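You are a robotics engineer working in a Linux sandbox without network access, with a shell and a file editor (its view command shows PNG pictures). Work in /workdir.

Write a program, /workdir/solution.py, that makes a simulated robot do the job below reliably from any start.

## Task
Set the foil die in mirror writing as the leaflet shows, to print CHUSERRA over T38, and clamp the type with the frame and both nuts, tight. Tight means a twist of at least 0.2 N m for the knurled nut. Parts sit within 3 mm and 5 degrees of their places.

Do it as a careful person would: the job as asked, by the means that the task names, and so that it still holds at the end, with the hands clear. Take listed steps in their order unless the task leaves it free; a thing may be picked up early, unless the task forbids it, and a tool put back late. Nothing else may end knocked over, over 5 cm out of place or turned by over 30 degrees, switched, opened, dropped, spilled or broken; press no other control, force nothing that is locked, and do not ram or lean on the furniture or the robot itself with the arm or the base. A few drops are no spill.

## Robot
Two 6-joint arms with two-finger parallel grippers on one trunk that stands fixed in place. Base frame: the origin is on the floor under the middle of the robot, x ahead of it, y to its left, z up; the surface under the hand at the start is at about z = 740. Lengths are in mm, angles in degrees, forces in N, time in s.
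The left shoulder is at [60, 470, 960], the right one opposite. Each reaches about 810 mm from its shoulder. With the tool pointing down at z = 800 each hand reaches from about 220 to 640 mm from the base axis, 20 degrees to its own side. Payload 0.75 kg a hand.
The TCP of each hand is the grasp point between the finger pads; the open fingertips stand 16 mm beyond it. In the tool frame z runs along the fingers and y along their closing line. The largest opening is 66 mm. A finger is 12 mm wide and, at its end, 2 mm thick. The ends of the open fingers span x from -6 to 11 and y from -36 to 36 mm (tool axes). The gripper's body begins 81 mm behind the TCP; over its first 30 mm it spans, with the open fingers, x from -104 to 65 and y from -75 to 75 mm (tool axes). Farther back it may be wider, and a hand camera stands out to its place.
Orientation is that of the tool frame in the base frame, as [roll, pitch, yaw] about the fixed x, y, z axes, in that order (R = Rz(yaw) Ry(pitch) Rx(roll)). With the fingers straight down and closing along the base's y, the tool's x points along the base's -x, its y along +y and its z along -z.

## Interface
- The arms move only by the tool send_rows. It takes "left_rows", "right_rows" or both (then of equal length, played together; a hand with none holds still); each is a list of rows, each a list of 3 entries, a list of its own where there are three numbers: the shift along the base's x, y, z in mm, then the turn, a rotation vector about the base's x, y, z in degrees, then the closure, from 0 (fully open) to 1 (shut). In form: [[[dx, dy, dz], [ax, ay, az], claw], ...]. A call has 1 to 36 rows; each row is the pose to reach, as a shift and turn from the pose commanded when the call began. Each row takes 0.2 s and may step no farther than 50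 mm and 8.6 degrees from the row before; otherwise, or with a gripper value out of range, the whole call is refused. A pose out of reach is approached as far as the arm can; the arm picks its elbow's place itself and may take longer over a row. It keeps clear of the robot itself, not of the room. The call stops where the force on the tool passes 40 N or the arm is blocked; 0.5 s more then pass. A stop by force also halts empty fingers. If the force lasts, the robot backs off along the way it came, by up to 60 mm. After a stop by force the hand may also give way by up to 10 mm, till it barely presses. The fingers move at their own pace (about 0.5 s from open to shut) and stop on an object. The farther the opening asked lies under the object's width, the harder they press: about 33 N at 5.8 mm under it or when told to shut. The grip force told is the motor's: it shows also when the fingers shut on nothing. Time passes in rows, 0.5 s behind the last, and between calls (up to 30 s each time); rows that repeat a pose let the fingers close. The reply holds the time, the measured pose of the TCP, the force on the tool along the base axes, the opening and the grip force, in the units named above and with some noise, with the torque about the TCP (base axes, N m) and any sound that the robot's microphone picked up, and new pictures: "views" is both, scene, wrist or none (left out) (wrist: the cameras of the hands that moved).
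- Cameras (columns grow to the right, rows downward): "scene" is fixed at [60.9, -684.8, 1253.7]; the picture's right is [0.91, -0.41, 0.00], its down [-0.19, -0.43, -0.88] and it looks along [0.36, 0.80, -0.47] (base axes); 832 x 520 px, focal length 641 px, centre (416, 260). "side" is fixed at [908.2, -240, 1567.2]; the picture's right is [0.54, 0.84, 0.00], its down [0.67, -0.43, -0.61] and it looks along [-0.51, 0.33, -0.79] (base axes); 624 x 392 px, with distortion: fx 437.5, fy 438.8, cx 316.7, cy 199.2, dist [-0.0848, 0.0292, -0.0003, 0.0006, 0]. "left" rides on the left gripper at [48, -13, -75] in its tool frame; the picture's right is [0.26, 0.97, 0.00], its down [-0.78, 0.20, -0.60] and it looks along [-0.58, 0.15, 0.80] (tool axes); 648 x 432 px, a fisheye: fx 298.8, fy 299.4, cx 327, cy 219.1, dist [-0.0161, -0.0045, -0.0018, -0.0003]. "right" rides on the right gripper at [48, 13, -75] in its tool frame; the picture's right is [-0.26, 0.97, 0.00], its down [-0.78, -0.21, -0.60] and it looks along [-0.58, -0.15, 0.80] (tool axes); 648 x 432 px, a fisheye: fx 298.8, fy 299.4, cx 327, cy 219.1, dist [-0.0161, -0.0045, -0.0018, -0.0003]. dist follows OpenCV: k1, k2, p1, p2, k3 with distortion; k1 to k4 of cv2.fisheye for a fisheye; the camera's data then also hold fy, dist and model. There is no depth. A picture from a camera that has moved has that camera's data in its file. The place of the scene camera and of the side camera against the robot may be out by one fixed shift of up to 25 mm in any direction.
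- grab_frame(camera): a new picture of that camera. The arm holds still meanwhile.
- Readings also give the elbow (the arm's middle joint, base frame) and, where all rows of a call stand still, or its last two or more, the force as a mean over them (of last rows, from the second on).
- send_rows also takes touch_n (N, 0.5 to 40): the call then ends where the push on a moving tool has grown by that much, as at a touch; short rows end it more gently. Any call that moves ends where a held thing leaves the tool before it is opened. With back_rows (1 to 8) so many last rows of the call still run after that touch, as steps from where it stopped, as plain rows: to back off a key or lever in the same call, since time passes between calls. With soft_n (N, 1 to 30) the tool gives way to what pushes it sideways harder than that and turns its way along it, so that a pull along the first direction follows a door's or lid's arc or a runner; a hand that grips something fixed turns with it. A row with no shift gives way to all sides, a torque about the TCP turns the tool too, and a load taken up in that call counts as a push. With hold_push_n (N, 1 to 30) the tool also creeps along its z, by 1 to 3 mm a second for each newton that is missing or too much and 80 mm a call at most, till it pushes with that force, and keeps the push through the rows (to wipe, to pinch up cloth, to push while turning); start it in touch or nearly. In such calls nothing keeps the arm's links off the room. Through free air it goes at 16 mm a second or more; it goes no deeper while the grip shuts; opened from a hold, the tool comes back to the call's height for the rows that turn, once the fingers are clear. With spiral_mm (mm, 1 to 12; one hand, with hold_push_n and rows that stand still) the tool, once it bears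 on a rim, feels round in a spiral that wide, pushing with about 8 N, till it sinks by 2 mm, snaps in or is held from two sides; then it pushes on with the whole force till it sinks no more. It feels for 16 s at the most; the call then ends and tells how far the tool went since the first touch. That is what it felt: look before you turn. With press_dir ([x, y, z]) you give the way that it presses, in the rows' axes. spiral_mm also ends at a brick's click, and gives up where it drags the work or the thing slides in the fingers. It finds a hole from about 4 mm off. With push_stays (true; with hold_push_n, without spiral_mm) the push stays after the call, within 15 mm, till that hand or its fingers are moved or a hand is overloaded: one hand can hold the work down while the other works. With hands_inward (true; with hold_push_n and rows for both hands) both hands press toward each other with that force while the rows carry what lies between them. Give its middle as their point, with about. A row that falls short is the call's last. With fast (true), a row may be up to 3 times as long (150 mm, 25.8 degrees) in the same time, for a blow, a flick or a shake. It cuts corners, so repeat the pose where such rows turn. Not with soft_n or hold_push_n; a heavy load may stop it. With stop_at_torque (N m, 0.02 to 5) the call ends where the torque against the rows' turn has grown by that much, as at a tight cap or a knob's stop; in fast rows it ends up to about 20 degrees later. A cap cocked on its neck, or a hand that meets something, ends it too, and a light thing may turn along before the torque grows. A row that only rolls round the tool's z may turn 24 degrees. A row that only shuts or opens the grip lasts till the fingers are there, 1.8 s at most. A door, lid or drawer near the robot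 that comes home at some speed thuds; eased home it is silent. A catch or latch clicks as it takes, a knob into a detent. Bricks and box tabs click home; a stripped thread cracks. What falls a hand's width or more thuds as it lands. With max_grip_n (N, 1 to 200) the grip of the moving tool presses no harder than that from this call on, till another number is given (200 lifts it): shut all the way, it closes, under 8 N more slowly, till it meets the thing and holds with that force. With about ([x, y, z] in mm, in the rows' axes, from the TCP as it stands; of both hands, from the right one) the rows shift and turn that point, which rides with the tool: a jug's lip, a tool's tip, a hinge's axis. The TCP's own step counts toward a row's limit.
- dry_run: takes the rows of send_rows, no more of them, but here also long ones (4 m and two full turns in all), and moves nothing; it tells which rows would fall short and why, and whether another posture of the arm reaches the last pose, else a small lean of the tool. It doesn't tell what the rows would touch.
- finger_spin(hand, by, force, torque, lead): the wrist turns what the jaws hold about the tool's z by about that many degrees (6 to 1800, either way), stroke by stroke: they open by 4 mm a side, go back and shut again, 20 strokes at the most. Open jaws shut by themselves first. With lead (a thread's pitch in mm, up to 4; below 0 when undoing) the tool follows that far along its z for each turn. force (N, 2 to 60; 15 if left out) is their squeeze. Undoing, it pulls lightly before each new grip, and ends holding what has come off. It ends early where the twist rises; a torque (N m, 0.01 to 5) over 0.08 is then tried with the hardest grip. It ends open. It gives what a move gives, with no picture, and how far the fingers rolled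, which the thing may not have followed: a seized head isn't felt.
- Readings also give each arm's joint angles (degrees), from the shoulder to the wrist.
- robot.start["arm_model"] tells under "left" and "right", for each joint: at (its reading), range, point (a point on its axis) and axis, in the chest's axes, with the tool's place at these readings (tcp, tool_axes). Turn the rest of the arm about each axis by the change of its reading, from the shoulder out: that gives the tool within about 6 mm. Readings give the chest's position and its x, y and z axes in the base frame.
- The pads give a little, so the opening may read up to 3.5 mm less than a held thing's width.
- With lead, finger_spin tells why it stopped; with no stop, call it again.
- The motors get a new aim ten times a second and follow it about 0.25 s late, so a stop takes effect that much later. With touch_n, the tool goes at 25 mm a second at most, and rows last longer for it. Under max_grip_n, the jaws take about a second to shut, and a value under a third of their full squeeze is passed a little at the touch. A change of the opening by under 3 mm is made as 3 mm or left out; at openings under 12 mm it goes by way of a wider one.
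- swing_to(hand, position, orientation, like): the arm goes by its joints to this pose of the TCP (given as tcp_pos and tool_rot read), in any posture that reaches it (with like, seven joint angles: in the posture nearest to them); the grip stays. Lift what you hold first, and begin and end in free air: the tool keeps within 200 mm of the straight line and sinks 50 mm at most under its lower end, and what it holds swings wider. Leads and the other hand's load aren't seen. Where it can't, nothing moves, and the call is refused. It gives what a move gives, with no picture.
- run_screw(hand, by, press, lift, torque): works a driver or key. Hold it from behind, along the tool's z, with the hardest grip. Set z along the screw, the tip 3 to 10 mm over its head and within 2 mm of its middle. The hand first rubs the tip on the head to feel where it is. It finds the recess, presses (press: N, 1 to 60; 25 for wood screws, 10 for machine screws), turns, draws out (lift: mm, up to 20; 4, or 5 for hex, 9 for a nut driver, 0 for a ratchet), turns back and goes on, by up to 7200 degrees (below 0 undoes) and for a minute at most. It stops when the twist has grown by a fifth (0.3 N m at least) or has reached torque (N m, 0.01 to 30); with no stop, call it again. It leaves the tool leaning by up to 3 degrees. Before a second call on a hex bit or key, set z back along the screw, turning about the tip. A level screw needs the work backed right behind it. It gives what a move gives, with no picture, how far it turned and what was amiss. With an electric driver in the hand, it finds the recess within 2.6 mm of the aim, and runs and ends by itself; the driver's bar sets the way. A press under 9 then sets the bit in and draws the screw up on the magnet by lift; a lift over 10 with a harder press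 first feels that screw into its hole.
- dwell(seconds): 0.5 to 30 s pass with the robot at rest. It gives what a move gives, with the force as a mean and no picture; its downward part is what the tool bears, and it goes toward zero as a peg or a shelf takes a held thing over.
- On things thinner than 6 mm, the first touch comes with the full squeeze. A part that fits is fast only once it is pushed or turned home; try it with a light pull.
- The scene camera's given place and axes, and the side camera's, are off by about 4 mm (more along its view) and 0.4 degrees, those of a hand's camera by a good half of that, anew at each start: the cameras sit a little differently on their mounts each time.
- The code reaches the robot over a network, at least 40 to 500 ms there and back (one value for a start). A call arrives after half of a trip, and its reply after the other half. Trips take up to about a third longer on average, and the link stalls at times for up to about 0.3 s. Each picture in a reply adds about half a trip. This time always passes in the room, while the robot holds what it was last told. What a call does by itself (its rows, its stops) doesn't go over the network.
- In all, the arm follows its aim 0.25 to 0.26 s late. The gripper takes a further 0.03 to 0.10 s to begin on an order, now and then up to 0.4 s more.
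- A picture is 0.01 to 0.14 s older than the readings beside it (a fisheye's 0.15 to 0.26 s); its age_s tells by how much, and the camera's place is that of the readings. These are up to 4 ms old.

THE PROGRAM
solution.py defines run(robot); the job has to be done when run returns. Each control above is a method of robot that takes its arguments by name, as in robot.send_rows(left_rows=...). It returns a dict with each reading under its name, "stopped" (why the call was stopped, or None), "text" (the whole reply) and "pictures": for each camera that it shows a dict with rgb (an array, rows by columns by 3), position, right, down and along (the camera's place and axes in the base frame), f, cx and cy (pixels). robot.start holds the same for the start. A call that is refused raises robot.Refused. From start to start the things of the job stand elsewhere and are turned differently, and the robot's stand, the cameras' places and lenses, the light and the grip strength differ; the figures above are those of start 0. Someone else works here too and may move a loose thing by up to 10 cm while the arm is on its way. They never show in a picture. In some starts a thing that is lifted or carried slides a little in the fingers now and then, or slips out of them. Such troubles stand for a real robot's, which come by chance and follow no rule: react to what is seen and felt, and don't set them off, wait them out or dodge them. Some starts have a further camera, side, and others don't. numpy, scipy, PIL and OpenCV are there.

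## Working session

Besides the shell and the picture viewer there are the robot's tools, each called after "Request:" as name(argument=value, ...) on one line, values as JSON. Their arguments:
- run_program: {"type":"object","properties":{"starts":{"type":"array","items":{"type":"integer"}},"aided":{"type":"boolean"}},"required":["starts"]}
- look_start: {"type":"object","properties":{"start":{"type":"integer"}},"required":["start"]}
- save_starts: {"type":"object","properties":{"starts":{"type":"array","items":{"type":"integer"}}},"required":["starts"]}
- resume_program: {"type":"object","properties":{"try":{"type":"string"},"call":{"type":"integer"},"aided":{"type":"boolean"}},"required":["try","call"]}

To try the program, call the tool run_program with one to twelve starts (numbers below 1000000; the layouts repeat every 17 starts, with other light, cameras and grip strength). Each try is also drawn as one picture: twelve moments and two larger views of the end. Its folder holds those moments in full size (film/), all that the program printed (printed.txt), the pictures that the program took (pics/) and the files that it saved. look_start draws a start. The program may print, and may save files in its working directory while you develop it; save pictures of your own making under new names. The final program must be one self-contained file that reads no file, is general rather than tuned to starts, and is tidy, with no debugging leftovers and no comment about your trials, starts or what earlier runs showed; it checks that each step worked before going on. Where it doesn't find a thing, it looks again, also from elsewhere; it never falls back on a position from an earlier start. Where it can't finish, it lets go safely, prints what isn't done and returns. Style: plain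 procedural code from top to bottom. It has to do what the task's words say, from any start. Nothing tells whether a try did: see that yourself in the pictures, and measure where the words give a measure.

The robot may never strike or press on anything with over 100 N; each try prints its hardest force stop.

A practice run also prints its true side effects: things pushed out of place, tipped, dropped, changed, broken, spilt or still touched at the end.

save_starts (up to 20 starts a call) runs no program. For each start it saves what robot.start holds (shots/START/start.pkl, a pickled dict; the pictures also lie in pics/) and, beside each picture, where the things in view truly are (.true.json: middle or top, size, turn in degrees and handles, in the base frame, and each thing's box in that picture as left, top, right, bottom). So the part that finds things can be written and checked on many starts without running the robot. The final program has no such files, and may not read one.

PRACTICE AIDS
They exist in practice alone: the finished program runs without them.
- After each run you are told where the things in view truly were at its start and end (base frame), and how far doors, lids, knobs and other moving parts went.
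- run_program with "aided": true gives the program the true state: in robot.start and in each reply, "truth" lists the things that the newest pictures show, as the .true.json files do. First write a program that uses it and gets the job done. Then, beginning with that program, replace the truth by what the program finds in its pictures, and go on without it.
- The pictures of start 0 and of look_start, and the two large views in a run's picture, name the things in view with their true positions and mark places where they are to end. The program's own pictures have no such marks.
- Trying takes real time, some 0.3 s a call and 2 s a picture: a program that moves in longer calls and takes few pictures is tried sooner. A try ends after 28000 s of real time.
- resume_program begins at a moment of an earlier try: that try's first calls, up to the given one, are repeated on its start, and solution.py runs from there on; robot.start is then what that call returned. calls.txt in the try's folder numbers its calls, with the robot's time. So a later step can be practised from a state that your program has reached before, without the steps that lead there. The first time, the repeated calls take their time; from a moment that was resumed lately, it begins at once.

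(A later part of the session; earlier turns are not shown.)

```bash
cd /workdir; cat p/75_handle.py p/80_holder.py p/82_seat.py
```

```text
# ---------------------------------------------------------------- taking things up and setting them down

def overlook(arm, tool):
    """A pose back from a tool pose, from which the camera sees its place and in which the hand is clear."""
    pose = tool @ shift(-8, 0, -45)
    return raised(arm, pose, pose[2, 3] + max(8 - clearance(arm, pose, room_without(arm.load)), 0))


def still_there(thing, view):
    """Brings a thing's pose up to date from a close view. Tells whether the view shows it."""
    if thing.kind == "frame":
        spread = LEVEL if lean(thing.pose) < 3 else FREE
        return refit(thing, [view], spread, (9, 6, 4, 3, 2, 2)) > 0.5
    if thing.glyph and not lying(thing):
        score, _, glyph, pose = match_face(thing.pose, view, WIDTHS)
        if score < 0.7 or glyph != thing.glyph:
            return False
        thing.pose = pose
        settle(thing, [view])
        return True
    if thing.kind == "nut":
        refit(thing, [view], FREE if thing.tipped else LEVEL, (10, 7, 5))
    settle(thing, [view])
    mark_solids(view)
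    return covered([view], thing.kind, thing.pose[None])[1][0] > 0.4


def find_again(thing):
    """Looks for a thing that is not where it was thought to be."""
    spot = place(thing)
    if thing.kind in ("holder", "frame"):
        locate(thing, list(close_views(spot + 70 * UP, 3)))
    else:
        forget(thing)
        if not examine(spot):
            search(np.r_[spot[:2], MAT + 10])


def close_on(arm, tool, width, force=FIRM):
    """Comes in along the fingers to a tool pose and shuts them. Tells whether they meet something of about that width."""
    land(arm, tool @ shift(0, 0, -20), 0.9, tool[:3, 2])
    move(arm, tool, pace=3)
    return abs(set_jaws(arm, 0, force) + 0.8 - width) < 2.8


def pull(arm, step, tolerance):
    """Slides what the fingers hold by a level step, making up for the give of the joints. Tells how far it went."""
    start = tool_pose(arm)
    end = shift(*step) @ start
    for _ in range(3):
        if norm((end - tool_pose(arm))[:2, 3]) > tolerance:
            move(arm, true_pose(arm, joints_for(arm, arm.goal) + joints_for(arm, end) - read_joints(arm)))
    relax(arm)
    return (tool_pose(arm) - start)[:3, 3] * [1, 1, 0]


def pick(thing, plan):
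    """Takes a thing up as planned. Tells whether it did; if not, it has learnt something that calls for a new plan."""
    arm, expected = plan.arm, thing.pose
    set_jaws(arm, plan.jaws)
    view = look(arm, overlook(arm, thing.pose @ plan.grip @ plan.twist))
    if not still_there(thing, view):
        find_again(thing)
        return False
    change = difference(thing.pose, expected)
    if norm(change[:3]) > 10 or norm(change[3:]) > 5 or clear_up([view], around(place(thing), 45)) or thing not in S.things:
        return False
    tool = thing.pose @ plan.grip @ plan.twist
    if not close_on(arm, tool, plan.width, FIRM if thing is S.frame else GENTLE):
        let_go(arm, plan.jaws)
        find_again(thing)
        return False
    x, _, z = (inverse(tool_pose(arm)) @ tool)[:3, 3]
    arm.load, arm.hold, arm.width = thing, shift(x, 0, z) @ inverse(plan.grip), opening(arm)
    move(arm, shift(0, 0, 30) @ arm.goal)
    return True


def holding(arm):
    return arm.load is not None and abs(opening(arm) - arm.width) < 3


def see_load(arm, view):
    """Finds how the load lies in the fingers, where it may have slid or swung."""
    thing, tool = arm.load, tool_pose(arm)
    if not holding(arm):
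        raise Mishap("the load is lost")
    poses = [tool @ shift(*PAD + [x, 0, z]) @ turn(Y, swing) @ shift(*-PAD) @ arm.hold
             for x, z, swing in [(0, 0, 0), (3, 0, 0), (-3, 0, 0), (0, -3, 0), (0, 3, 0), (0, 6, 0), (0, 0, 12), (0, 0, -12)]]
    refit_from(poses, thing, [view], [1, 5, 1, 2, 0.4, 2], (7, 5, 3, 2, 2), 0.06, axes=tool, pivot=apply(tool, PAD[None])[0])
    arm.hold = inverse(tool) @ thing.pose


def let_go(arm, jaws):
    """Opens the fingers and draws them back. Gives a view of what they have left."""
    relax(arm)
    set_jaws(arm, jaws)
    arm.load, tool = None, tool_pose(arm)
    move(arm, tool @ shift(0, 0, -22), overlook(arm, tool), pace=5, views="wrist")
    return new_view(arm)


def put_down(arm, plan):
    """Sets the load down on a free place of the mat."""
    thing = arm.load
    for _ in range(4):
        target = best_place(arm, plan)
        if target is None:
            raise Unfinished("no free place to set a part down")
        view = look(arm, overlook(arm, target @ inverse(arm.hold)))
        see_load(arm, view)
        view.clear &= ~painted(view, corners(thing), 8)
        if not find_bodies([view], around(target[:3, 3], 110 if thing.kind == "frame" else 35)):
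            break
    tool = target @ inverse(arm.hold)
    move(arm, shift(0, 0, 10) @ tool, pace=5)
    move(arm, shift(0, 0, -3) @ tool, pace=2)
    thing.pose, thing.tipped = placed(target, (tool_pose(arm) @ arm.hold)[:3, 3]), False
    thing.pose = levelled(thing.pose, MAT) if lean(target) < 45 else rested(thing.pose[None], thing.shape.points)[0]
    view = let_go(arm, min(arm.width + PLAY + 2, WIDEST))
    if thing.kind == "type" and standing(thing):
        read_face(thing, [view])
    if not still_there(thing, view) or thing.kind == "type" and standing(thing) and not thing.glyph:
        find_again(thing)


def set_aside(arm):
    """Sets down whatever the hand holds, upright if it can."""
    if holding(arm):
        postures = np.r_[UPRIGHT, LYING] if arm.load.kind == "type" else UPRIGHT
        places, left = free_places(arm.load, postures, 24, room_without(arm.load))
        put_down(arm, Record(places=places, left=left + lean(places) / 10, grip=inverse(arm.hold), width=arm.width))


def lower_load(arm):
    """Lowers whatever the hand holds onto what lies under it, and lets go."""
    if holding(arm):
        gap = headroom(room_without(arm.load).tight, tool_pose(arm) @ arm.hold, arm.load.shape.points)
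        move(arm, shift(0, 0, -gap) @ tool_pose(arm))
        let_go(arm, min(arm.width + PLAY, WIDEST))


def recover():
    """After a mishap: lifts the hands clear, sets down what they still hold, and looks for what they have lost and for the holder."""
    S.lined_up = False
    for arm in S.arms:
        thing = arm.load
        if thing and not holding(arm):
            thing.pose, arm.load = tool_pose(arm) @ arm.hold, None
        if arm.astray or thing:
            if not arm.load:
                set_jaws(arm, min(opening(arm) + PLAY, WIDEST))
            move(arm, raised(arm, arm.goal, max(MAT + 85, arm.goal[2, 3] + 10)))
            anchor(arm, arm.goal)
        if arm.load:
            set_aside(arm)
        elif thing:
            thing.pose[2, 3] = MAT
            find_again(thing)
    find_again(S.holder)


# ---------------------------------------------------------------- the holder

STUDS = np.array([(STUD_X, 0, 31), (-STUD_X, 0, 31)])
SPARES = ("6", "B", "O")


def movable():
    return [thing for thing in loose("type", "nut", "frame") if thing.glyph not in SPARES]


def see_holder(view, spot, twist=4):
    """Finds the holder's pose as this arm has to reckon with it near a spot, about which it may have turned."""
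    set_pose(S.holder, levelled(S.holder.pose, MAT))
    known = S.holder.pose
    poses = [known, slid(S.holder, view, spot, twist)]
    if refit_from(poses, S.holder, [view], [0.2, 0.2, 2, 3, 3, 1.5], (9, 6, 4, 2.5, 2, 2), 0.08, pivot=spot) < 0.5:
        set_pose(S.holder, known)
        raise Mishap("the holder is not where it was")


def stud_reach(poses):
    """How far the nearer arm has to reach to stand upright over the worse of the two studs."""
    wrists = apply(poses, STUDS) + (HAND - PAD[2]) * UP
    return np.min([norm(wrists - arm.shoulder - arm.error[6:]) for arm in S.arms], 0).max(-1)


def way_of_holder(targets):
    """Poses that the holder passes on its way to some targets."""
    step = difference(targets, S.holder.pose)
    return np.stack([shift(*(step[:, 3:] * share).T) @ S.holder.pose @ turn(Z, step[:, 2] * share) for share in (0.25, 0.5, 0.75, 1)], 1)


def gap_to_plate(thing, ways):
    """How near the holder, or the somewhat smaller frame, comes to a thing on each of some ways."""
    points = apply(inverse(ways), apply(thing.pose, thing.shape.points[::9]))
    return norm(np.maximum(np.abs(points[..., :2]) - HOLDER_SHAPE.points.max(0)[:2], 0)).min((1, 2))


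def holder_target():
    """The nearest place on the mat where the arms reach both studs, with the least in the way. It slides hardest lengthwise."""
    x, y, yaw = grid(np.arange(-200, 61, 10), np.arange(-200, 201, 10), np.arange(-30, 31, 10))
    poses = shift(x, y, 0) @ levelled(S.holder.pose, MAT) @ turn(Z, yaw)
    overhang = lambda points: (np.abs(apply(inverse(S.mat.pose) @ poses, points)[..., :2]) - MAT_SIZE / 2).max((1, 2))
    poses = poses[(overhang(STUDS) < -12) & (overhang(np.zeros((1, 3))) < -20) & (stud_reach(poses) < REACH - 16)]
    if not len(poses):
        raise Unfinished("no place where the holder is in reach")
    cost = norm(apply(poses, STUDS) - apply(S.holder.pose, STUDS)).mean(1) + 2 * np.maximum(overhang(HOLDER_SHAPE.boxes.reshape(-1, 3)) + 8, 0)
    cost += 2 * np.abs((inverse(S.holder.pose) @ poses)[:, 0, 3])
    for thing in loose("type", "nut", "frame"):
        gap = gap_to_plate(thing, way_of_holder(poses))
        cost += np.maximum(30 - gap, 0) * 20 if thing.glyph in SPARES else 25 * (gap < 16)
    return poses[cost.argmin()]


def drag(end, step):
    """Slides one end of the holder over the mat by its stud, with the fingers closing along the way if they can."""
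    stud = apply(S.holder.pose, STUDS)[end]
    yaw, tilt = grid(np.arange(0, 360, 15), np.arange(-45, 46, 5))
    grips = turn(Z, yaw) @ DOWN @ turn(Y, tilt) @ shift(*-PAD)
    cost = (efforts(shift(*stud) @ grips, 22, room_without()) + efforts(shift(*stud + 1.4 * step) @ grips, 22, room_without(S.holder))
            - np.tile(np.abs(grips[:, :3, 1] @ unit(step)), 2))
    if np.isinf(cost.min()):
        raise Unfinished("the holder's studs are out of reach")
    arm, grip = easiest(cost, grips)
    set_jaws(arm, 22)
    view = look(arm, overlook(arm, shift(*stud) @ grip))
    see_holder(view, stud)
    if not clear_up([view], around(stud + step, 110)):
        if close_on(arm, shift(*apply(S.holder.pose, STUDS)[end]) @ grip, 8.4):
            set_pose(S.holder, shift(*pull(arm, step, 4)) @ S.holder.pose)
        see_holder(let_go(arm, 22), apply(S.holder.pose, STUDS)[end], 20)


def way_is_clear(plate, way):
    """Tells whether a plate can slide through some poses. If not, it moves one thing out of their way."""
    S.reserved = list(apply(way, rectangle(102, -52, 52, HOLDER_TOP)[:, 0]))
    in_the_way = [thing for thing in movable() if thing is not plate and gap_to_plate(thing, way[None])[0] < 16]
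    if in_the_way:
        advance(in_the_way[0], None)
    return not in_the_way


def rake_frame():
    """Draws the frame towards an arm, with the shut fingers in the higher of its windows."""
    yaw, tilt = grid(np.arange(0, 360, 15), np.arange(-40, 41, 5))
    window = lambda: max(apply(S.frame.pose, np.array([(0, ROW_Y, 4), (0, -ROW_Y, 4)])), key=lambda spot: spot[2])
    hooks = turn(Z, yaw) @ DOWN @ turn(Y, tilt) @ shift(0, 0, -FINGER_POINTS[:, 2].max())
    cost = efforts(shift(*window()) @ hooks, 0, room_without(S.frame))
    if np.isinf(cost.min()):
        raise Unfinished("the frame is out of reach")
    arm, hook = easiest(cost, hooks)
    step = 35 * unit((arm.shoulder - window()) * [1, 1, 0])
    if way_is_clear(S.frame, shift(*step)[None] @ S.frame.pose):
        set_jaws(arm, WIDEST)
        if still_there(S.frame, look(arm, overlook(arm, shift(*window()) @ hook))):
            set_jaws(arm, 0)
            land(arm, shift(*window() + 15 * UP) @ hook, 1.2)
            move(arm, shift(*window() - 3 * UP) @ hook, pace=3)
            set_pose(S.frame, shift(*pull(arm, step, 6)) @ S.frame.pose)
            move(arm, shift(0, 0, 40) @ arm.goal)
            set_jaws(arm, WIDEST)
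        find_again(S.frame)


def holder_in_reach():
    """One step of walking the holder, stud by stud, to where the arms reach it; its way is cleared first. Tells if it is there."""
    if stud_reach(S.holder.pose) < REACH - (10 if S.holder.target is not None else 4):
        S.holder.target, S.reserved = None, []
        return True
    if S.holder.target is None:
        S.holder.target = holder_target()
    if way_is_clear(S.holder, way_of_holder(S.holder.target[None])[0]):
        steps = (apply(S.holder.target, STUDS) - apply(S.holder.pose, STUDS)) * [1, 1, 0]
        end = norm(steps).argmax()
        drag(end, unit(steps[end]) * np.clip(norm(steps[end]), 10, 30))
    return False


# ---------------------------------------------------------------- setting the type

ROLL = 6.0  # a type goes in leaning by this much, so that one edge of its foot finds the pocket's wall
PRESS = -2.5  # and is aimed this far under the pocket's floor
GAP = 0.4  # between two types in a row


def rolled(seat, along, inside, height):
    """A leaning type's pose in the holder, by its low edge: along the row, inside the wall and above the rim."""
    return (seat.pose @ shift(along, seat.wall * (12.4 - inside), HOLDER_TOP - POCKET_FLOOR + height)
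            @ turn(X, -seat.wall * ROLL) @ shift(0, -seat.wall * 12, 0))


def type_seats():
    """The places of the types in the holder. Mirror writing runs against the holder's x."""
    seats = []
    for text, row in (("CHUSERRA", ROW_Y), ("T38", -ROW_Y)):
        edge = sum(WIDTHS[glyph] + GAP for glyph in text) / 2
        for index, glyph in enumerate(text):
            last = index == len(text) - 1
            seat = Record(kind="type", name="type " + glyph, glyph=glyph, width=16, tilt=30, shyness=50 if last else 5, put=seat_type,
                          pose=shift(edge - (WIDTHS[glyph] + GAP) / 2, row, POCKET_FLOOR), wall=1 if S.holder.pose[0, 1] < 0 else -1,
                          last=last, tolerance=2.2, crooked=0)
            seat.ways = np.array([[rolled(seat, -5, 2, 0), seat.pose]])
            seats.append(seat)
            edge -= WIDTHS[glyph] + GAP
    return seats


def in_holder(arm):
    """The load's pose in the holder's frame."""
    return inverse(S.holder.pose) @ tool_pose(arm) @ arm.hold


def tool_for(arm, pose):
    """The tool pose that gives the load a pose in the holder's frame."""
    return S.holder.pose @ pose @ inverse(arm.hold)


def aim_at(arm, pose):
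    """Takes the load over a pose in the holder, looks how both lie, and grips it firmly."""
    view = look(arm, overlook(arm, tool_for(arm, pose)))
    see_load(arm, view)
    see_holder(view, (S.holder.pose @ pose)[:3, 3])
    set_jaws(arm, 0)


def seat_type(arm, seat, attempt):
    """Dips the held type's low edge into the pocket, draws it to the wall, rights it and slides it up to its neighbour.

    The last type of a row has no room to slide in the pocket, so it slides up just above the rim.
    """
    thing, entry = arm.load, 2 + attempt if seat.last else -9
    upright = lambda along: tool_for(arm, seat.pose @ shift(along, 0, PRESS))
    down = lambda: in_holder(arm)[2, 3] < POCKET_FLOOR + 4.3
    aim_at(arm, rolled(seat, -9, 2.2, 0))
    land(arm, tool_for(arm, rolled(seat, -9, 2.2, 26)), 0.8)
    move(arm, tool_for(arm, rolled(seat, -9, 2.2, 3)), pace=3)
    if seat.last:
        land(arm, tool_for(arm, rolled(seat, entry, 2.2, 3)), 9, S.holder.pose[:3, 0], 0)
    move(arm, *(tool_for(arm, rolled(seat, entry, inside, -4.7)) for inside in (2.2, -2.3)), upright(entry), pace=1.5)
    for beyond in () if seat.last else (1.5, 3, 4.5):
        if down() and in_holder(arm)[0, 3] < seat.pose[0, 3] - 1.2:
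            move(arm, upright(entry), upright(beyond), pace=1.5)
    if not down():
        move(arm, shift(0, 0, 34) @ arm.goal)
        return False
    if seat.last:
        move(arm, upright(0), pace=1.5)
    thing.pose, thing.seat = S.holder.pose @ shift(in_holder(arm)[0, 3], *seat.pose[1:3, 3]), seat
    check_type(thing, let_go(arm, 26))
    return True


def offset(thing):
    """How far a seated type stands from its place, along its row."""
    return (inverse(S.holder.pose @ thing.seat.pose) @ thing.pose)[0, 3]


def face_sights(thing, views):
    """For each view that shows a seated type's face: how far from its place it seems to be, and the slope of the line of sight."""
    for view in views:
        see_holder(view, place(thing))
        seat = S.holder.pose @ thing.seat.pose
        score, _, _, pose = match_face(seat @ shift(-2.5, 0, 0), view, [thing.glyph], 14)
        spot, eye = (inverse(seat) @ [pose, view.pose])[:, :3, 3]
        if score > 0.7 and pose[:3, 0] @ thing.pose[:3, 0] > 0:
            yield spot[:2], (eye - spot)[:2] / (eye[2] - TYPE_HEIGHT)


def check_type(thing, *views):
    """Tells whether a type stands upright and down in its pocket, as views from two sides agree.

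    If it only leans, its seat is marked as crooked. Otherwise, or the third time that it leans, it counts as loose again.
    """
    seat, sights = thing.seat, []
    for spot, slope in face_sights(thing, chain(views, close_views(place(thing) + 15 * UP, 4))):
        for other_spot, other_slope in sights:
            (x, y), base = (spot + other_spot) / 2, norm(slope - other_slope)
            if base > 0.35 and norm(spot - other_spot) < 0.5 + 2.5 * base and abs(y) < (4.5 if seat.crooked < 2 else 1.7):
                thing.pose, seat.crooked = S.holder.pose @ seat.pose @ shift(x, 0, 0), (seat.crooked + 1) * (abs(y) > 1.7)
                return not seat.crooked
        sights.append((spot, slope))
    thing.seat, seat.crooked = None, 0
    if len(sights) > 1:
        lines = np.concatenate([np.c_[np.eye(2), -slope] for _, slope in sights])
        thing.pose = S.holder.pose @ seat.pose @ shift(*np.linalg.lstsq(lines, np.ravel([spot for spot, _ in sights]), None)[0])
    else:
        find_again(thing)
    return False


def adjust_type(thing):
    """Grips a seated type again, which rights it, and slides it to its place."""
    grips, widths, _ = grips_on(thing)
    cost = np.where(np.tile(widths == 16, 2), efforts(thing.pose @ grips, 26, room_without(thing)), np.inf)
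    if np.isinf(cost.min()):
        return check_type(thing)
    arm, grip = easiest(cost, grips)
    set_jaws(arm, 26)
    see_holder(look(arm, overlook(arm, thing.pose @ grip)), place(thing))
    if close_on(arm, thing.pose @ grip, 16) and not thing.seat.crooked:
        pull(arm, -offset(thing) * S.holder.pose[:3, 0], 1)
    return check_type(thing, let_go(arm, 26))


def rows_in_order(seats):
    """Looks along both rows and slides a type that stands far from its place. Tells whether all stand in theirs."""
    if not all(map(fill, seats)):
        return False
    views = [view for x in (25, -25) for view in close_views(apply(S.holder.pose, np.array([[x, 0, STUD_TOP]]))[0], 2)]
    types = [thing for thing in of_kind("type") if thing.seat]
    if not all(check_type(thing, *sorted(views, key=lambda view: norm(view.pose[:3, 3] - place(thing)))) for thing in types):
        return False
    excess, worst = best_of((abs(offset(thing)) - thing.seat.tolerance, thing) for thing in types)
    if excess > 0:
        worst.seat.tolerance += 0.2
        adjust_type(worst)
    return excess <= 0
```

```bash
cd /workdir; cat p/84_clamp.py p/90_job.py; cat exp/spy.py exp/traces.py; cat sub.py tr.sh res.sh d2.py tend.py
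```

```text
# ---------------------------------------------------------------- clamping

FRAME_SEAT = POCKET_FLOOR + FOOT_HEIGHT
NUT_SEAT = FRAME_SEAT + 8
THREAD_START = STUD_TOP - 4
NUT_WIDTH, NUT_JAWS = 24.6, 33.0
# Twists at the wrist in N m, which include some friction of its joint: a nut is snug, is tight, is turned no further.
SNUG, TIGHT, UTMOST = 0.19, 0.3, 0.4


def clamp_seats():
    """The places of the frame and of the two nuts, these at the top of their threads."""
    frame = shift(0, 0, FRAME_SEAT)
    seats = [Record(kind="frame", name="the frame", glyph=None, width=60, tilt=20, shyness=0, put=seat_frame, pose=frame,
                    ways=frame[None, None])]
    for x, name in ((STUD_X, "the first nut"), (-STUD_X, "the second nut")):
        nut = shift(x, 0, THREAD_START)
        seats.append(Record(kind="nut", name=name, glyph=None, width=NUT_WIDTH, tilt=10, shyness=0, put=seat_nut, pose=nut,
                            ways=nut @ turn(Z, np.arange(0, 360, 30))[:, None]))
    return seats


def feel_in(arm):
    """Lets the hand feel round for the hole and push the load home."""
    S.reply = S.robot.send_rows(**{arm.name + "_rows": [[[0, 0, 0], [0, 0, 0], arm.closure]] * 2},
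                                hold_push_n=5, spiral_mm=3, press_dir=[0, 0, -1])
    lose_track()


def put_over_studs(arm, pose):
    """Lowers the load over the studs to a pose in the holder. Tells whether it got there; if not, it is lifted again."""
    over = placed(pose, np.r_[pose[:2, 3], STUD_TOP + 7])
    land(arm, tool_for(arm, over), 0.9)
    move(arm, tool_for(arm, shift(0, 0, -15) @ over), pace=1.5)
    if in_holder(arm)[2, 3] > STUD_TOP - 1.4:
        feel_in(arm)
    elif pose[2, 3] < THREAD_START:
        move(arm, tool_for(arm, shift(0, 0, -3) @ pose), pace=2)
    if in_holder(arm)[2, 3] < pose[2, 3] + 2.6 and holding(arm):
        return True
    move(arm, shift(0, 0, 30) @ arm.goal)
    return False


def height_on_studs(thing, view, likely):
    """How high in the holder a view shows the frame or a nut; infinite if it does not show it over its studs."""
    see_holder(view, place(thing))
    x, lowest = (0, FRAME_SEAT) if thing.kind == "frame" else (thing.seat.pose[0, 3], NUT_SEAT)
    poses = [S.holder.pose @ shift(x, 0, height) for height in (likely, *np.arange(lowest, STUD_TOP + 3, 4))]
    share = refit_from(poses, thing, [view], [0.3, 0.3, 0.3, 0.3, 0.3, 3], (4, 3, 2, 2), 0.05)
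    return (inverse(S.holder.pose) @ thing.pose)[2, 3] if share > 0.5 else np.inf


def sits_at(thing, view, height):
    """Whether the frame or a nut is down on its studs to about a height, by a view or else by further ones."""
    return any(height_on_studs(thing, one, height) < height + 3.5 for one in chain([view], close_views(place(thing) + 15 * UP, 3)))


def seat_frame(arm, seat, attempt):
    frame = arm.load
    aim_at(arm, shift(0, 45 * (-1) ** attempt, 0) @ seat.pose)
    if not put_over_studs(arm, seat.pose):
        return False
    frame.pose, S.lined_up = S.holder.pose @ seat.pose, False
    if sits_at(frame, let_go(arm, WIDEST), FRAME_SEAT):
        frame.pose, frame.seat = S.holder.pose @ seat.pose, seat
    else:
        find_again(frame)
    return True


def seat_nut(arm, seat, attempt):
    nut, ways = arm.load, seat.ways[:, 0]
    pose = ways[effort(arm, tool_for(arm, ways), NUT_JAWS, room_without(nut)).argmin()]
    aim_at(arm, pose)
    if not put_over_studs(arm, pose):
        return False
    nut.pose, nut.seat = S.holder.pose @ seat.pose, seat
    if not sits_at(nut, let_go(arm, NUT_JAWS), THREAD_START):
        nut.seat = None
        find_again(nut)
    return True


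def reach_round(nut, height):
    """Brings open jaws round a nut on its stud, upright. Gives the arm and the angle by which it has room to turn."""
    for span in (90, 45):
        yaws = np.arange(0, 360, 7.5) - np.linspace(0, span, 5)[:, None]
        tools = shift(nut.seat.pose[0, 3], 0, height) @ turn(Z, yaws) @ DOWN @ shift(-0.5, 0, -PAD[2])
        cost = efforts(S.holder.pose @ tools, NUT_JAWS, room_without(nut)).mean(0)
        if np.isfinite(cost.min()):
            arm, tool = easiest(cost, tools[0])
            set_jaws(arm, NUT_JAWS)
            see_holder(look(arm, overlook(arm, S.holder.pose @ tool)), place(nut))
            land(arm, S.holder.pose @ shift(0, 0, 16) @ tool, 2)
            move(arm, S.holder.pose @ tool, pace=3)
            return arm, span
    raise Unfinished("the fingers have no room to turn a nut")


def stroke(arm, span, limit):
    """Turns the gripped nut clockwise with the wrist alone, in small steps once it resists. Gives the twist that it reached.

    The stroke ends early at a limit of twist, or where the nut begins to pry the fingers open or to push the hand aside.
    """
    start, rest, angle, twists, narrowest = tool_pose(arm)[:3, 3], arm.aim, 0, [0.0], opening(arm)
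    while angle < span:
        angle = min(angle + (22.5 if limit == SNUG and twists[-1] < SNUG - 0.04 else 4), span)
        play(arm, [rest - [0, 0, 0, 0, 0, angle * arm.side]], fast=True)
        twists.append(-forward(arm, read_joints(arm))[:3, 2] @ S.reply[arm.name + "_wrist_torque"])
        narrowest = min(narrowest, opening(arm))
        if np.mean(twists[-2:]) > limit or opening(arm) > narrowest + 0.6 or norm((tool_pose(arm)[:3, 3] - start)[:2]) > 2.5:
            break
    return np.convolve(twists, [0.5, 0.5], "valid").max()


def turn_nut(seat, wanted):
    """One round of strokes on a nut. Tells whether it is down on the frame and has taken the wanted twist.

    Turning lets the other joints creep, so the shoulder is eased off its friction and all aims counter the drift.
    """
    if not fill(seat):
        return False
    nut = part_in(seat)
    arm, span = reach_round(nut, NUT_SEAT + (7 if wanted == SNUG else 5))
    q, centre, arm.direction[1] = joints_for(arm, arm.goal), arm.goal[:3, 3], 0
    rest = q - lag(arm, q)
    for _ in range(14 if wanted == SNUG else 2):
        play(arm, [rest] * 2, fast=True)
        gripped = abs(set_jaws(arm, 0) + 0.9 - NUT_WIDTH) < 2.8
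        twist = stroke(arm, span, SNUG if wanted == SNUG else UTMOST) if gripped else 0
        set_jaws(arm, NUT_JAWS)
        arm.goal = tool_pose(arm)
        if not gripped or twist > wanted or norm(arm.goal[:3, 3] - centre) > 4:
            break
        rest = rest - (read_joints(arm) - q) * [0.4, 0.4, 0.4, 0.4, 0.4, 0]
    view = let_go(arm, NUT_JAWS)
    if not gripped and not sits_at(nut, view, THREAD_START):
        nut.seat = None
        find_again(nut)
    return twist > wanted and sits_at(nut, view, NUT_SEAT)


# ---------------------------------------------------------------- the job

def plan_clearing(thing, seat):
    """A neighbour that keeps the hand from a thing, and the plan to move it aside; or no plan."""
    neighbours = [other for other in near(thing, 200) if other in movable() or other.kind == "type" and other.seat and not S.frame.seat]
    neighbours.sort(key=lambda other: norm(place(other) - place(thing)))
    for count, neighbour in enumerate(neighbours, 1):
        wanted = plan_move(thing, seat, neighbours[:count])
        if wanted:
            S.reserved = S.reserved + [apply(thing.pose @ wanted.grip @ wanted.twist, np.r_[BODY_POINTS, spread(FINGER_POINTS, WIDEST)])]
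            plan = plan_move(neighbour, None)
            if plan:
                neighbour.seat = None
                return neighbour, plan
    return thing, None


def advance(thing, seat):
    """Moves a thing once: into its seat if it can, else to a better place; or first clears a neighbour out of its way."""
    plan = plan_move(thing, seat)
    if not plan:
        thing, plan = plan_clearing(thing, seat)
    if not plan and thing is S.frame:
        rake_frame()
    elif not plan:
        raise Unfinished("a part cannot be gripped")
    elif pick(thing, plan):
        if not plan.seat:
            put_down(plan.arm, plan)
        elif not any(seat.put(plan.arm, seat, attempt) for attempt in range(4)):
            raise Mishap("the part does not go in")


def give_way(seat):
    """Counts as loose what keeps a type from its empty seat: the types that follow it in its row, and the frame."""
    for thing in of_kind("type", "frame"):
        if thing is S.frame or thing.seat and thing.seat.pose[1, 3] == seat.pose[1, 3] and thing.seat.pose[0, 3] < seat.pose[0, 3]:
            thing.seat = None


def holder_is_clear():
    """Tells whether nothing lies loose on the holder. If anything does, it moves one thing to the mat, the frame first."""
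    strays = [thing for thing in movable() if gap_to_plate(thing, S.holder.pose[None, None])[0] == 0]
    if strays:
        advance(S.frame if S.frame in strays else strays[0], None)
    return not strays


def take_stock():
    """Finds out anew which types and nuts lie about, in case that one was taken for another."""
    S.surveys += 1
    if S.surveys > 3:
        raise Unfinished("the part was not found")
    views = survey()
    forget(*[thing for thing in movable() if thing is not S.frame])
    clear_up(views)


def fill(seat):
    """One step towards having the right part in a seat. Tells whether it is there."""
    part = part_in(seat)
    if seat.kind == "type" and not part:
        give_way(seat)
    if not holder_in_reach() or not holder_is_clear():
        return False
    if part:
        return seat.kind != "type" or not seat.crooked or adjust_type(part)
    spot = (S.holder.pose @ seat.pose)[:3, 3]
    matching = [thing for thing in loose(seat.kind) if thing.glyph == seat.glyph]
    unread = [thing for thing in loose("type") if not thing.glyph and seat.kind == "type"]
    if matching:
        advance(min(matching, key=lambda thing: norm(place(thing) - spot)), seat)
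    elif any(not thing.examined for thing in unread):
        examine(place(next(thing for thing in unread if not thing.examined)))
    elif unread:
        advance(max(unread, key=lambda thing: lean(thing.pose)), None)
    elif not search(spot):
        take_stock()
    return False


def cover_rows(types, seat):
    """One step towards having the frame down over both rows, which are checked before, after, and after any mishap."""
    S.lined_up = S.lined_up or rows_in_order(types)
    return S.lined_up and fill(seat)


def persist(what, step, *arguments):
    """Repeats a step until it tells that all is done, getting over mishaps on the way."""
    troubled, S.task = False, what
    for _ in range(40):
        try:
            if troubled:
                recover()
                troubled = False
            if step(*arguments):
                return
        except (Mishap, S.robot.Refused):
            troubled = True
    raise Unfinished("too many tries")


def find_parts():
    views = get_bearings()
    locate(S.holder, views)
    locate(S.frame, views)
    clear_up(views)


def set_die(types, frame, nuts):
    for seat in types:
        persist("setting " + seat.name, fill, seat)
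    persist("lining up the type and putting on the frame", cover_rows, types, frame)
    for seat in nuts:
        persist("putting on " + seat.name, fill, seat)
    for twist in (SNUG, TIGHT, TIGHT):
        for seat in nuts:
            persist("tightening " + seat.name, turn_nut, seat, twist)


def do_job():
    find_parts()
    persist("bringing the holder within reach", holder_in_reach)
    frame, *nuts = clamp_seats()
    set_die(type_seats(), frame, nuts)


def run(robot):
    S.robot, S.reply, S.task = robot, robot.start, "finding the parts"
    S.things, S.reserved, S.lined_up, S.surveys = [], [], False, 0
    S.arms = [Record(name=name, side=side, shoulder=np.array([60.0, 470 * side, 960]), error=np.zeros(9), bias=np.zeros((2, 6)),
                     direction=np.ones(6), closure=0.0, force=FIRM, mat_colour=(0, 0), load=None, parked=True, astray=False)
              for name, side in (("left", 1), ("right", -1))]
    S.holder = Record(kind="holder", shape=HOLDER_SHAPE, pose=np.eye(4), glyph=None, seat=None, target=None)
    S.frame = Record(kind="frame", shape=FRAME_SHAPE, pose=np.eye(4), glyph=None, seat=None)
    try:
        do_job()
    except Exception as trouble:
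        print(f"Not done: {S.task} and all that follows ({trouble}).")
    for step in (set_aside, lower_load, park):
        for arm in S.arms:
            with suppress(Mishap, Unfinished, robot.Refused):
                step(arm)


# ================================================================ DEV TAIL
import pickle, time, traceback
np.set_printoptions(precision=1, suppress=True, linewidth=200)
import types as _t; Record.__module__='types'; _t.Record=Record
class Unp(pickle.Unpickler):
    def find_class(s,m,n): return Record if n in('Record','SimpleNamespace') else super().find_class(m,n)
LOG=[]; TR=open('trace.txt','w'); NPIC=[0]; TRUTH={}; DEPTH=[0]; VIEWS=[]
def say(*a): print('%4d %4.0f'%(len(LOG),S.reply['clock']),'  '*DEPTH[0],*a,file=TR,flush=True)
class Spy:
    def __init__(s,r): s.r=r
    def __getattr__(s,k):
        f=getattr(s.r,k)
        if not callable(f) or k=='Refused': return f
        def g(**kw):
            r=f(**kw)
            LOG.append((k,kw,{a:b for a,b in r.items() if a!='pictures'}))
            if r.get('truth'): TRUTH['now']=r['truth']
            if r['stopped']: say('STOPPED',r['stopped'])
            if 'out of reach' in r['text']: say('SHORT',[l for l in r['text'].split('\n') if 'out of reach' in l])
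            return r
        return g
NAMES={'three':'3','eight':'8','six':'6'}
def tname(t):
    n=t['name']
    return NAMES.get(n.split()[1],n.split()[1].upper()) if n.endswith(' type') else n.split()[-1]
def cen(y): return y.pose[:3,3]+y.pose[:3,2]*dict(type=14,nut=5,holder=20,frame=4)[y.kind]
def desc(x,cmp=True):
    if isinstance(x,Record):
        if hasattr(x,'shape'):
            s=f"<{x.glyph or x.kind} {cen(x)} yaw {heading(x.pose):.1f} lean {lean(x.pose):.0f}"
            T=[t for t in TRUTH.get('now',[]) if (t['name'].endswith(' type') if x.kind=='type' else tname(t)==x.kind)]
            t=min(T,key=lambda t:norm(cen(x)-t['centre']),default=None)
            if cmp and t and norm(cen(x)-t['centre'])<25: s+=f" |{tname(t)} d{cen(x)-t['centre']} yaw {t['yaw']:.0f} tilt {t['tilt']}"
            return s+'>'
        if hasattr(x,'shoulder'): return x.name
        if hasattr(x,'twist'): return f"plan({x.arm.name} w{x.width} j{x.jaws} th{180-lean(x.grip):.0f} tw{norm(difference(x.twist,np.eye(4))[:3]):.0f} {'SEAT' if x.seat else 'put'})"
        if hasattr(x,'ways'): return 'seat '+x.name
        if hasattr(x,'rgb'): return f'v{x.n}'
    if isinstance(x,np.ndarray): return str(x[:3,3]) if x.shape==(4,4) else str(x) if x.size<7 else '..'
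    if isinstance(x,list): return '['+' '.join(desc(y) for y in x)+']'
    if callable(x): return 'f'
    return f'{x:.2f}' if isinstance(x,float) else str(x)
def trace(name,pre=False,post=None):
    f=globals()[name]
    def g(*a,**k):
        if pre: say(name,*map(desc,a)); DEPTH[0]+=1
        t0=time.time()
        try: r=f(*a,**k)
        except Exception as e: say(name,'raises',repr(e)); raise
        finally: DEPTH[0]-=pre
        if post: say(name,'->',post(r,*a),'(%.0fs)'%(time.time()-t0) if not pre and time.time()-t0>2 else '')
        return r
    globals()[name]=g
_nv=new_view
def new_view(arm,margin=3):
    v=_nv(arm,margin); v.n=len(VIEWS); cv2.imwrite(f'v{v.n}.png',v.rgb[...,::-1],[cv2.IMWRITE_PNG_COMPRESSION,1])
    VIEWS.append(dict(arm=arm.name,q=v.q,opening=v.opening,pose=v.pose,focal=v.focal,centre=v.centre,lens=v.lens,mount=arm.mount,colour=arm.mat_colour,truth=TRUTH.get('now'),call=len(LOG),
        things=[(t.kind,t.glyph,t.pose,bool(t.seat),t is arm.load) for t in S.things],hold=getattr(arm,'hold',None)))
    return v
def snap(tag):
    keep=Record(things=S.things,arms=S.arms,mat=S.mat,errors=S.errors,holder=S.holder,frame=S.frame,reserved=S.reserved)
    puts=[(t.seat,t.seat.put) for t in S.things if t.seat]
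    for s,_ in puts: s.put=None
    pickle.dump(keep,open(f'state_{tag}.pkl','wb'))
    for s,p in puts: s.put=p
exec(open('/workdir/exp/traces.py').read()) if 0 else None
TRACES
_dj=do_job
def do_job():
    try: _dj(); say('DONE')
    except Exception: say(traceback.format_exc()[-1500:]); raise
_run=run
def run(robot):
    if robot.start.get('truth'): TRUTH['now']=robot.start['truth']
    try: _run(Spy(robot))
    except Exception: print(traceback.format_exc()[-1200:])
    finally:
        pickle.dump((LOG,VIEWS,S.mat.pose,[(a.error,a.mount,a.bias) for a in S.arms]),open('log.pkl','wb'))
for n in ('examine','search','find_again','put_down','seat_type','seat_frame','seat_nut','drag','recover','advance','locate','adjust_type','take_stock','feel_in','rake_frame','plan_clearing'): trace(n,True)
trace('find_bodies',post=lambda r,*a:desc(a[0][-3:])+desc(r))
trace('plan_move',post=lambda r,*a:desc(r))
trace('still_there',post=lambda r,t,v:f'{r} {desc(v)} {desc(t)}')
trace('pick',post=lambda r,t,p:f'{r} width {opening(p.arm)}')
trace('land',post=lambda r,arm,pose,*a:f'miss {tool_pose(arm)[:3,3]-pose[:3,3]}')
trace('see_load',post=lambda r,arm,v:f'{desc(v)} {desc(arm.load)} hold {arm.hold[:3,3]}')
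_rf=refit_from; SHARE=[0]
def refit_from(*a,**k):
    SHARE[0]=_rf(*a,**k); return SHARE[0]
_sh=see_holder
def see_holder(v,*a):
    try: _sh(v,*a)
    finally:
        if not hasattr(v,'told') or SHARE[0]<.6: say('see_holder',desc(v),desc(S.holder),f's{SHARE[0]:.2f}'); v.told=1
trace('find_plate',post=lambda r,v,p:f'{r} {desc(p)}')
_fs=face_sights; SIGHTS=[]
def face_sights(t,views):
    SIGHTS.clear()
    for s in _fs(t,views): SIGHTS.append(s); yield s
trace('check_type',post=lambda r,t,*v:f'{t.glyph} {r} '+(f'{offset(t):.1f}' if r else ('CROOKED ' if t.seat else '')+desc(t))+' '+' '.join(f'{a}/{np.round(b*10).astype(int)}' for a,b in SIGHTS))
trace('height_on_studs',post=lambda r,t,v,l:f'{t.kind} {r:.1f} likely {l} s{SHARE[0]:.2f} {desc(v)} {desc(t)}')
_ih=in_holder; LASTIH=[0]
def in_holder(arm):
    r=_ih(arm)
    if LASTIH[0]!=len(LOG): say('in_holder ->',desc(r)); LASTIH[0]=len(LOG)
    return r
trace('stroke',post=lambda r,arm,span,l:f'{r:.2f} q5 {read_joints(arm)[5]:.0f}/{span} w {opening(arm)} f {S.reply[arm.name+"_finger_force"]} at {(inverse(S.holder.pose)@tool_pose(arm)@shift(0,0,14))[:3,3]}')
trace('turn_nut',post=lambda r,s,w:f'{s.name} {w} {r}')
trace('holder_target',post=lambda r:f'{desc(r)} yaw {heading(r):.0f} from {desc(S.holder)} mat {desc(S.mat.pose)} {heading(S.mat.pose):.1f}')
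_ps=persist
def persist(what,*a):
    say('=====',what); 
    try: _ps(what,*a)
    finally: snap(str(len(LOG)))
def sub(f,*pairs):
    import glob
    f=glob.glob(f'/workdir/p/{f}*.py')[0] if '/' not in f else f; s=open(f).read()
    for a,b in zip(pairs[::2],pairs[1::2]):
        assert s.count(a)==1,(f,s.count(a),a); s=s.replace(a,b)
    open(f,'w').write(s)
# tr.sh run from to [width]: condensed trace
grep -vE "find_bodies -> \[v[0-9]*\]\[\]|land ->|in_holder|find_plates \[" runs/$1/trace.txt | sed -E 's/ +/ /g; s/\[ /[/g; s/ \]/]/g' | awk -v a=$2 -v b=$3 '$1>=a && $1<=b' | cut -c1-${4:-150}
# res.sh statefile [extra]: dev build that resumes from a saved state
echo "def do_job(): resume('/workdir/$1')" > exp/x_go.py
bash build.sh dev exp/x_res.py exp/x_go.py $2
from dev import *
class Lazy(dict):
    def __missing__(s,n): s[n]=mkview(n); return s[n]
def mkview(n,margin=3):
    d=R.V[n]; arm=S.arms[d['arm']=='right']; arm.mat_colour=R.V[n]['colour']
    P=forward(arm,d['q']); rgb=np.ascontiguousarray(cv2.imread(f'{R.dir}/v{n}.png')[...,::-1])
    S.reply={'pictures':{arm.name:dict(rgb=rgb,f=d['focal'][0],fy=d['focal'][1],cx=d['centre'][0],cy=d['centre'][1],dist=d['lens'])},arm.name+'_tcp_pos':P[:3,3],arm.name+'_tool_rot':Rotation.from_matrix(P[:3,:3]).as_euler('xyz',degrees=True),arm.name+'_grip_width':d['opening']}
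    v=new_view(arm,margin); v.n=n; v.truth=d['truth']; return v
R=Record()
def openrun(d):
    R.dir=d if '/' in d else 'runs/'+d; R.LOG,R.V,mat,A=pickle.load(open(R.dir+'/log.pkl','rb')); mkarms()
    for arm,a in zip(S.arms,A): arm.error,arm.mount,arm.bias=a; arm.load=None; arm.direction=np.ones(6)
    S.mat=Record(kind='mat',shape=MAT_SHAPE,pose=mat); S.reserved=[]; S.things=[]; R.v=Lazy(); return R.v
def world(n):
    S.things=[]
    for kind,g,pose,seat,held in R.V[n]['things']:
        t=Record(kind=kind,glyph=g,pose=pose,seat=seat or None,examined=False,tipped=15<lean(pose)<60,shape=TYPE_SHAPES[g] if kind=='type' else dict(nut=NUT_SHAPE,holder=HOLDER_SHAPE,frame=FRAME_SHAPE)[kind]); S.things.append(t)
        if held: arm=S.arms[R.V[n]['arm']=='right']; arm.load=t; arm.hold=R.V[n]['hold']
        if kind=='holder': S.holder=t
def crop(v,p,im=None,r=60,sc=3):
    im=bgr(v) if im is None else im; k=im.shape[1]/648; c=(project(v,np.array(p,float))*k).astype(int); r=int(r*k)
    im=cv2.copyMakeBorder(im,r,r,r,r,cv2.BORDER_CONSTANT); c=np.clip(c,0,[648*k-1,432*k-1]).astype(int)
    return cv2.resize(im[c[1]:c[1]+2*r,c[0]:c[0]+2*r],None,fx=sc/k,fy=sc/k,interpolation=cv2.INTER_CUBIC)
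def grey(a): return cv2.cvtColor(np.uint8(np.clip(a*127+127,0,255)),cv2.COLOR_GRAY2BGR)
def ds(x): return f"<{x.glyph or x.kind} {place(x)} yaw {heading(x.pose):.0f} lean {lean(x.pose):.0f}>" if x else 'None'
import types as _t; _t.Record=Record
def state(f): return pickle.load(open(f,'rb'))
# final truth in the holder's frame: tend.py RUN...
from d2 import *
import sys
S.holder=Record(pose=np.eye(4)); SE=type_seats()
def offs(T):
    H=[t for t in T if t['name']=='type holder'][0]; P=inverse(shift(*H['centre'][:2],748)@turn(Z,H['yaw'])); out=[]
    ty=[(apply(P,np.array([t['centre']]))[0],t) for t in T if t['name'].endswith(' type')]
    for s in SE:
        p,t=min(ty,key=lambda e:norm(e[0]-s.pose[:3,3]-[0,0,14]),default=(None,None)); d=p-s.pose[:3,3]-[0,0,14]
        g=t['name'].split()[1]; g=NAMES.get(g,g.upper())
        out.append(f"{s.glyph}{d[0]:+.1f}"+('' if g==s.glyph and abs(d[1])<1.6 and abs(d[2])<1.1 and t['tilt']<4 and abs((t['yaw']-H['yaw']+180)%360-180)<4 else f"!{g}{d[1:]}t{t['tilt']}y{t['yaw']-H['yaw']}"))
    for t in T:
        if t['name'] in('clamp frame','knurled nut'):
            p=apply(P,np.array([t['centre']]))[0]
            if abs(p[0])<100 and abs(p[1])<45: out.append(f"{t['name'].split()[1]}z{p[2]:.0f}")
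    return ' '.join(out)
for run in sys.argv[1:]:
    openrun(run); L=[l for l in open(f'runs/{run}/trace.txt')]
    c=[int(l.split()[0]) for l in L if '===== putting on the frame' in l]
    print(run,'slides',sum('slide_type <' in l for l in L),'calls',len(R.LOG),'t',R.LOG[-1][2]['clock'])
    full=lambda V:sum(t['name'].endswith(' type') for t in V['truth'])>=11 and any(t['name']=='type holder' for t in V['truth'])
    if c:
        b=[V for V in R.V if V['call']<=c[0] and full(V)]; e=[V for V in R.V if full(V)]
        print('   before',offs(b[-1]['truth'])); print('   end   ',offs(e[-1]['truth']))
```

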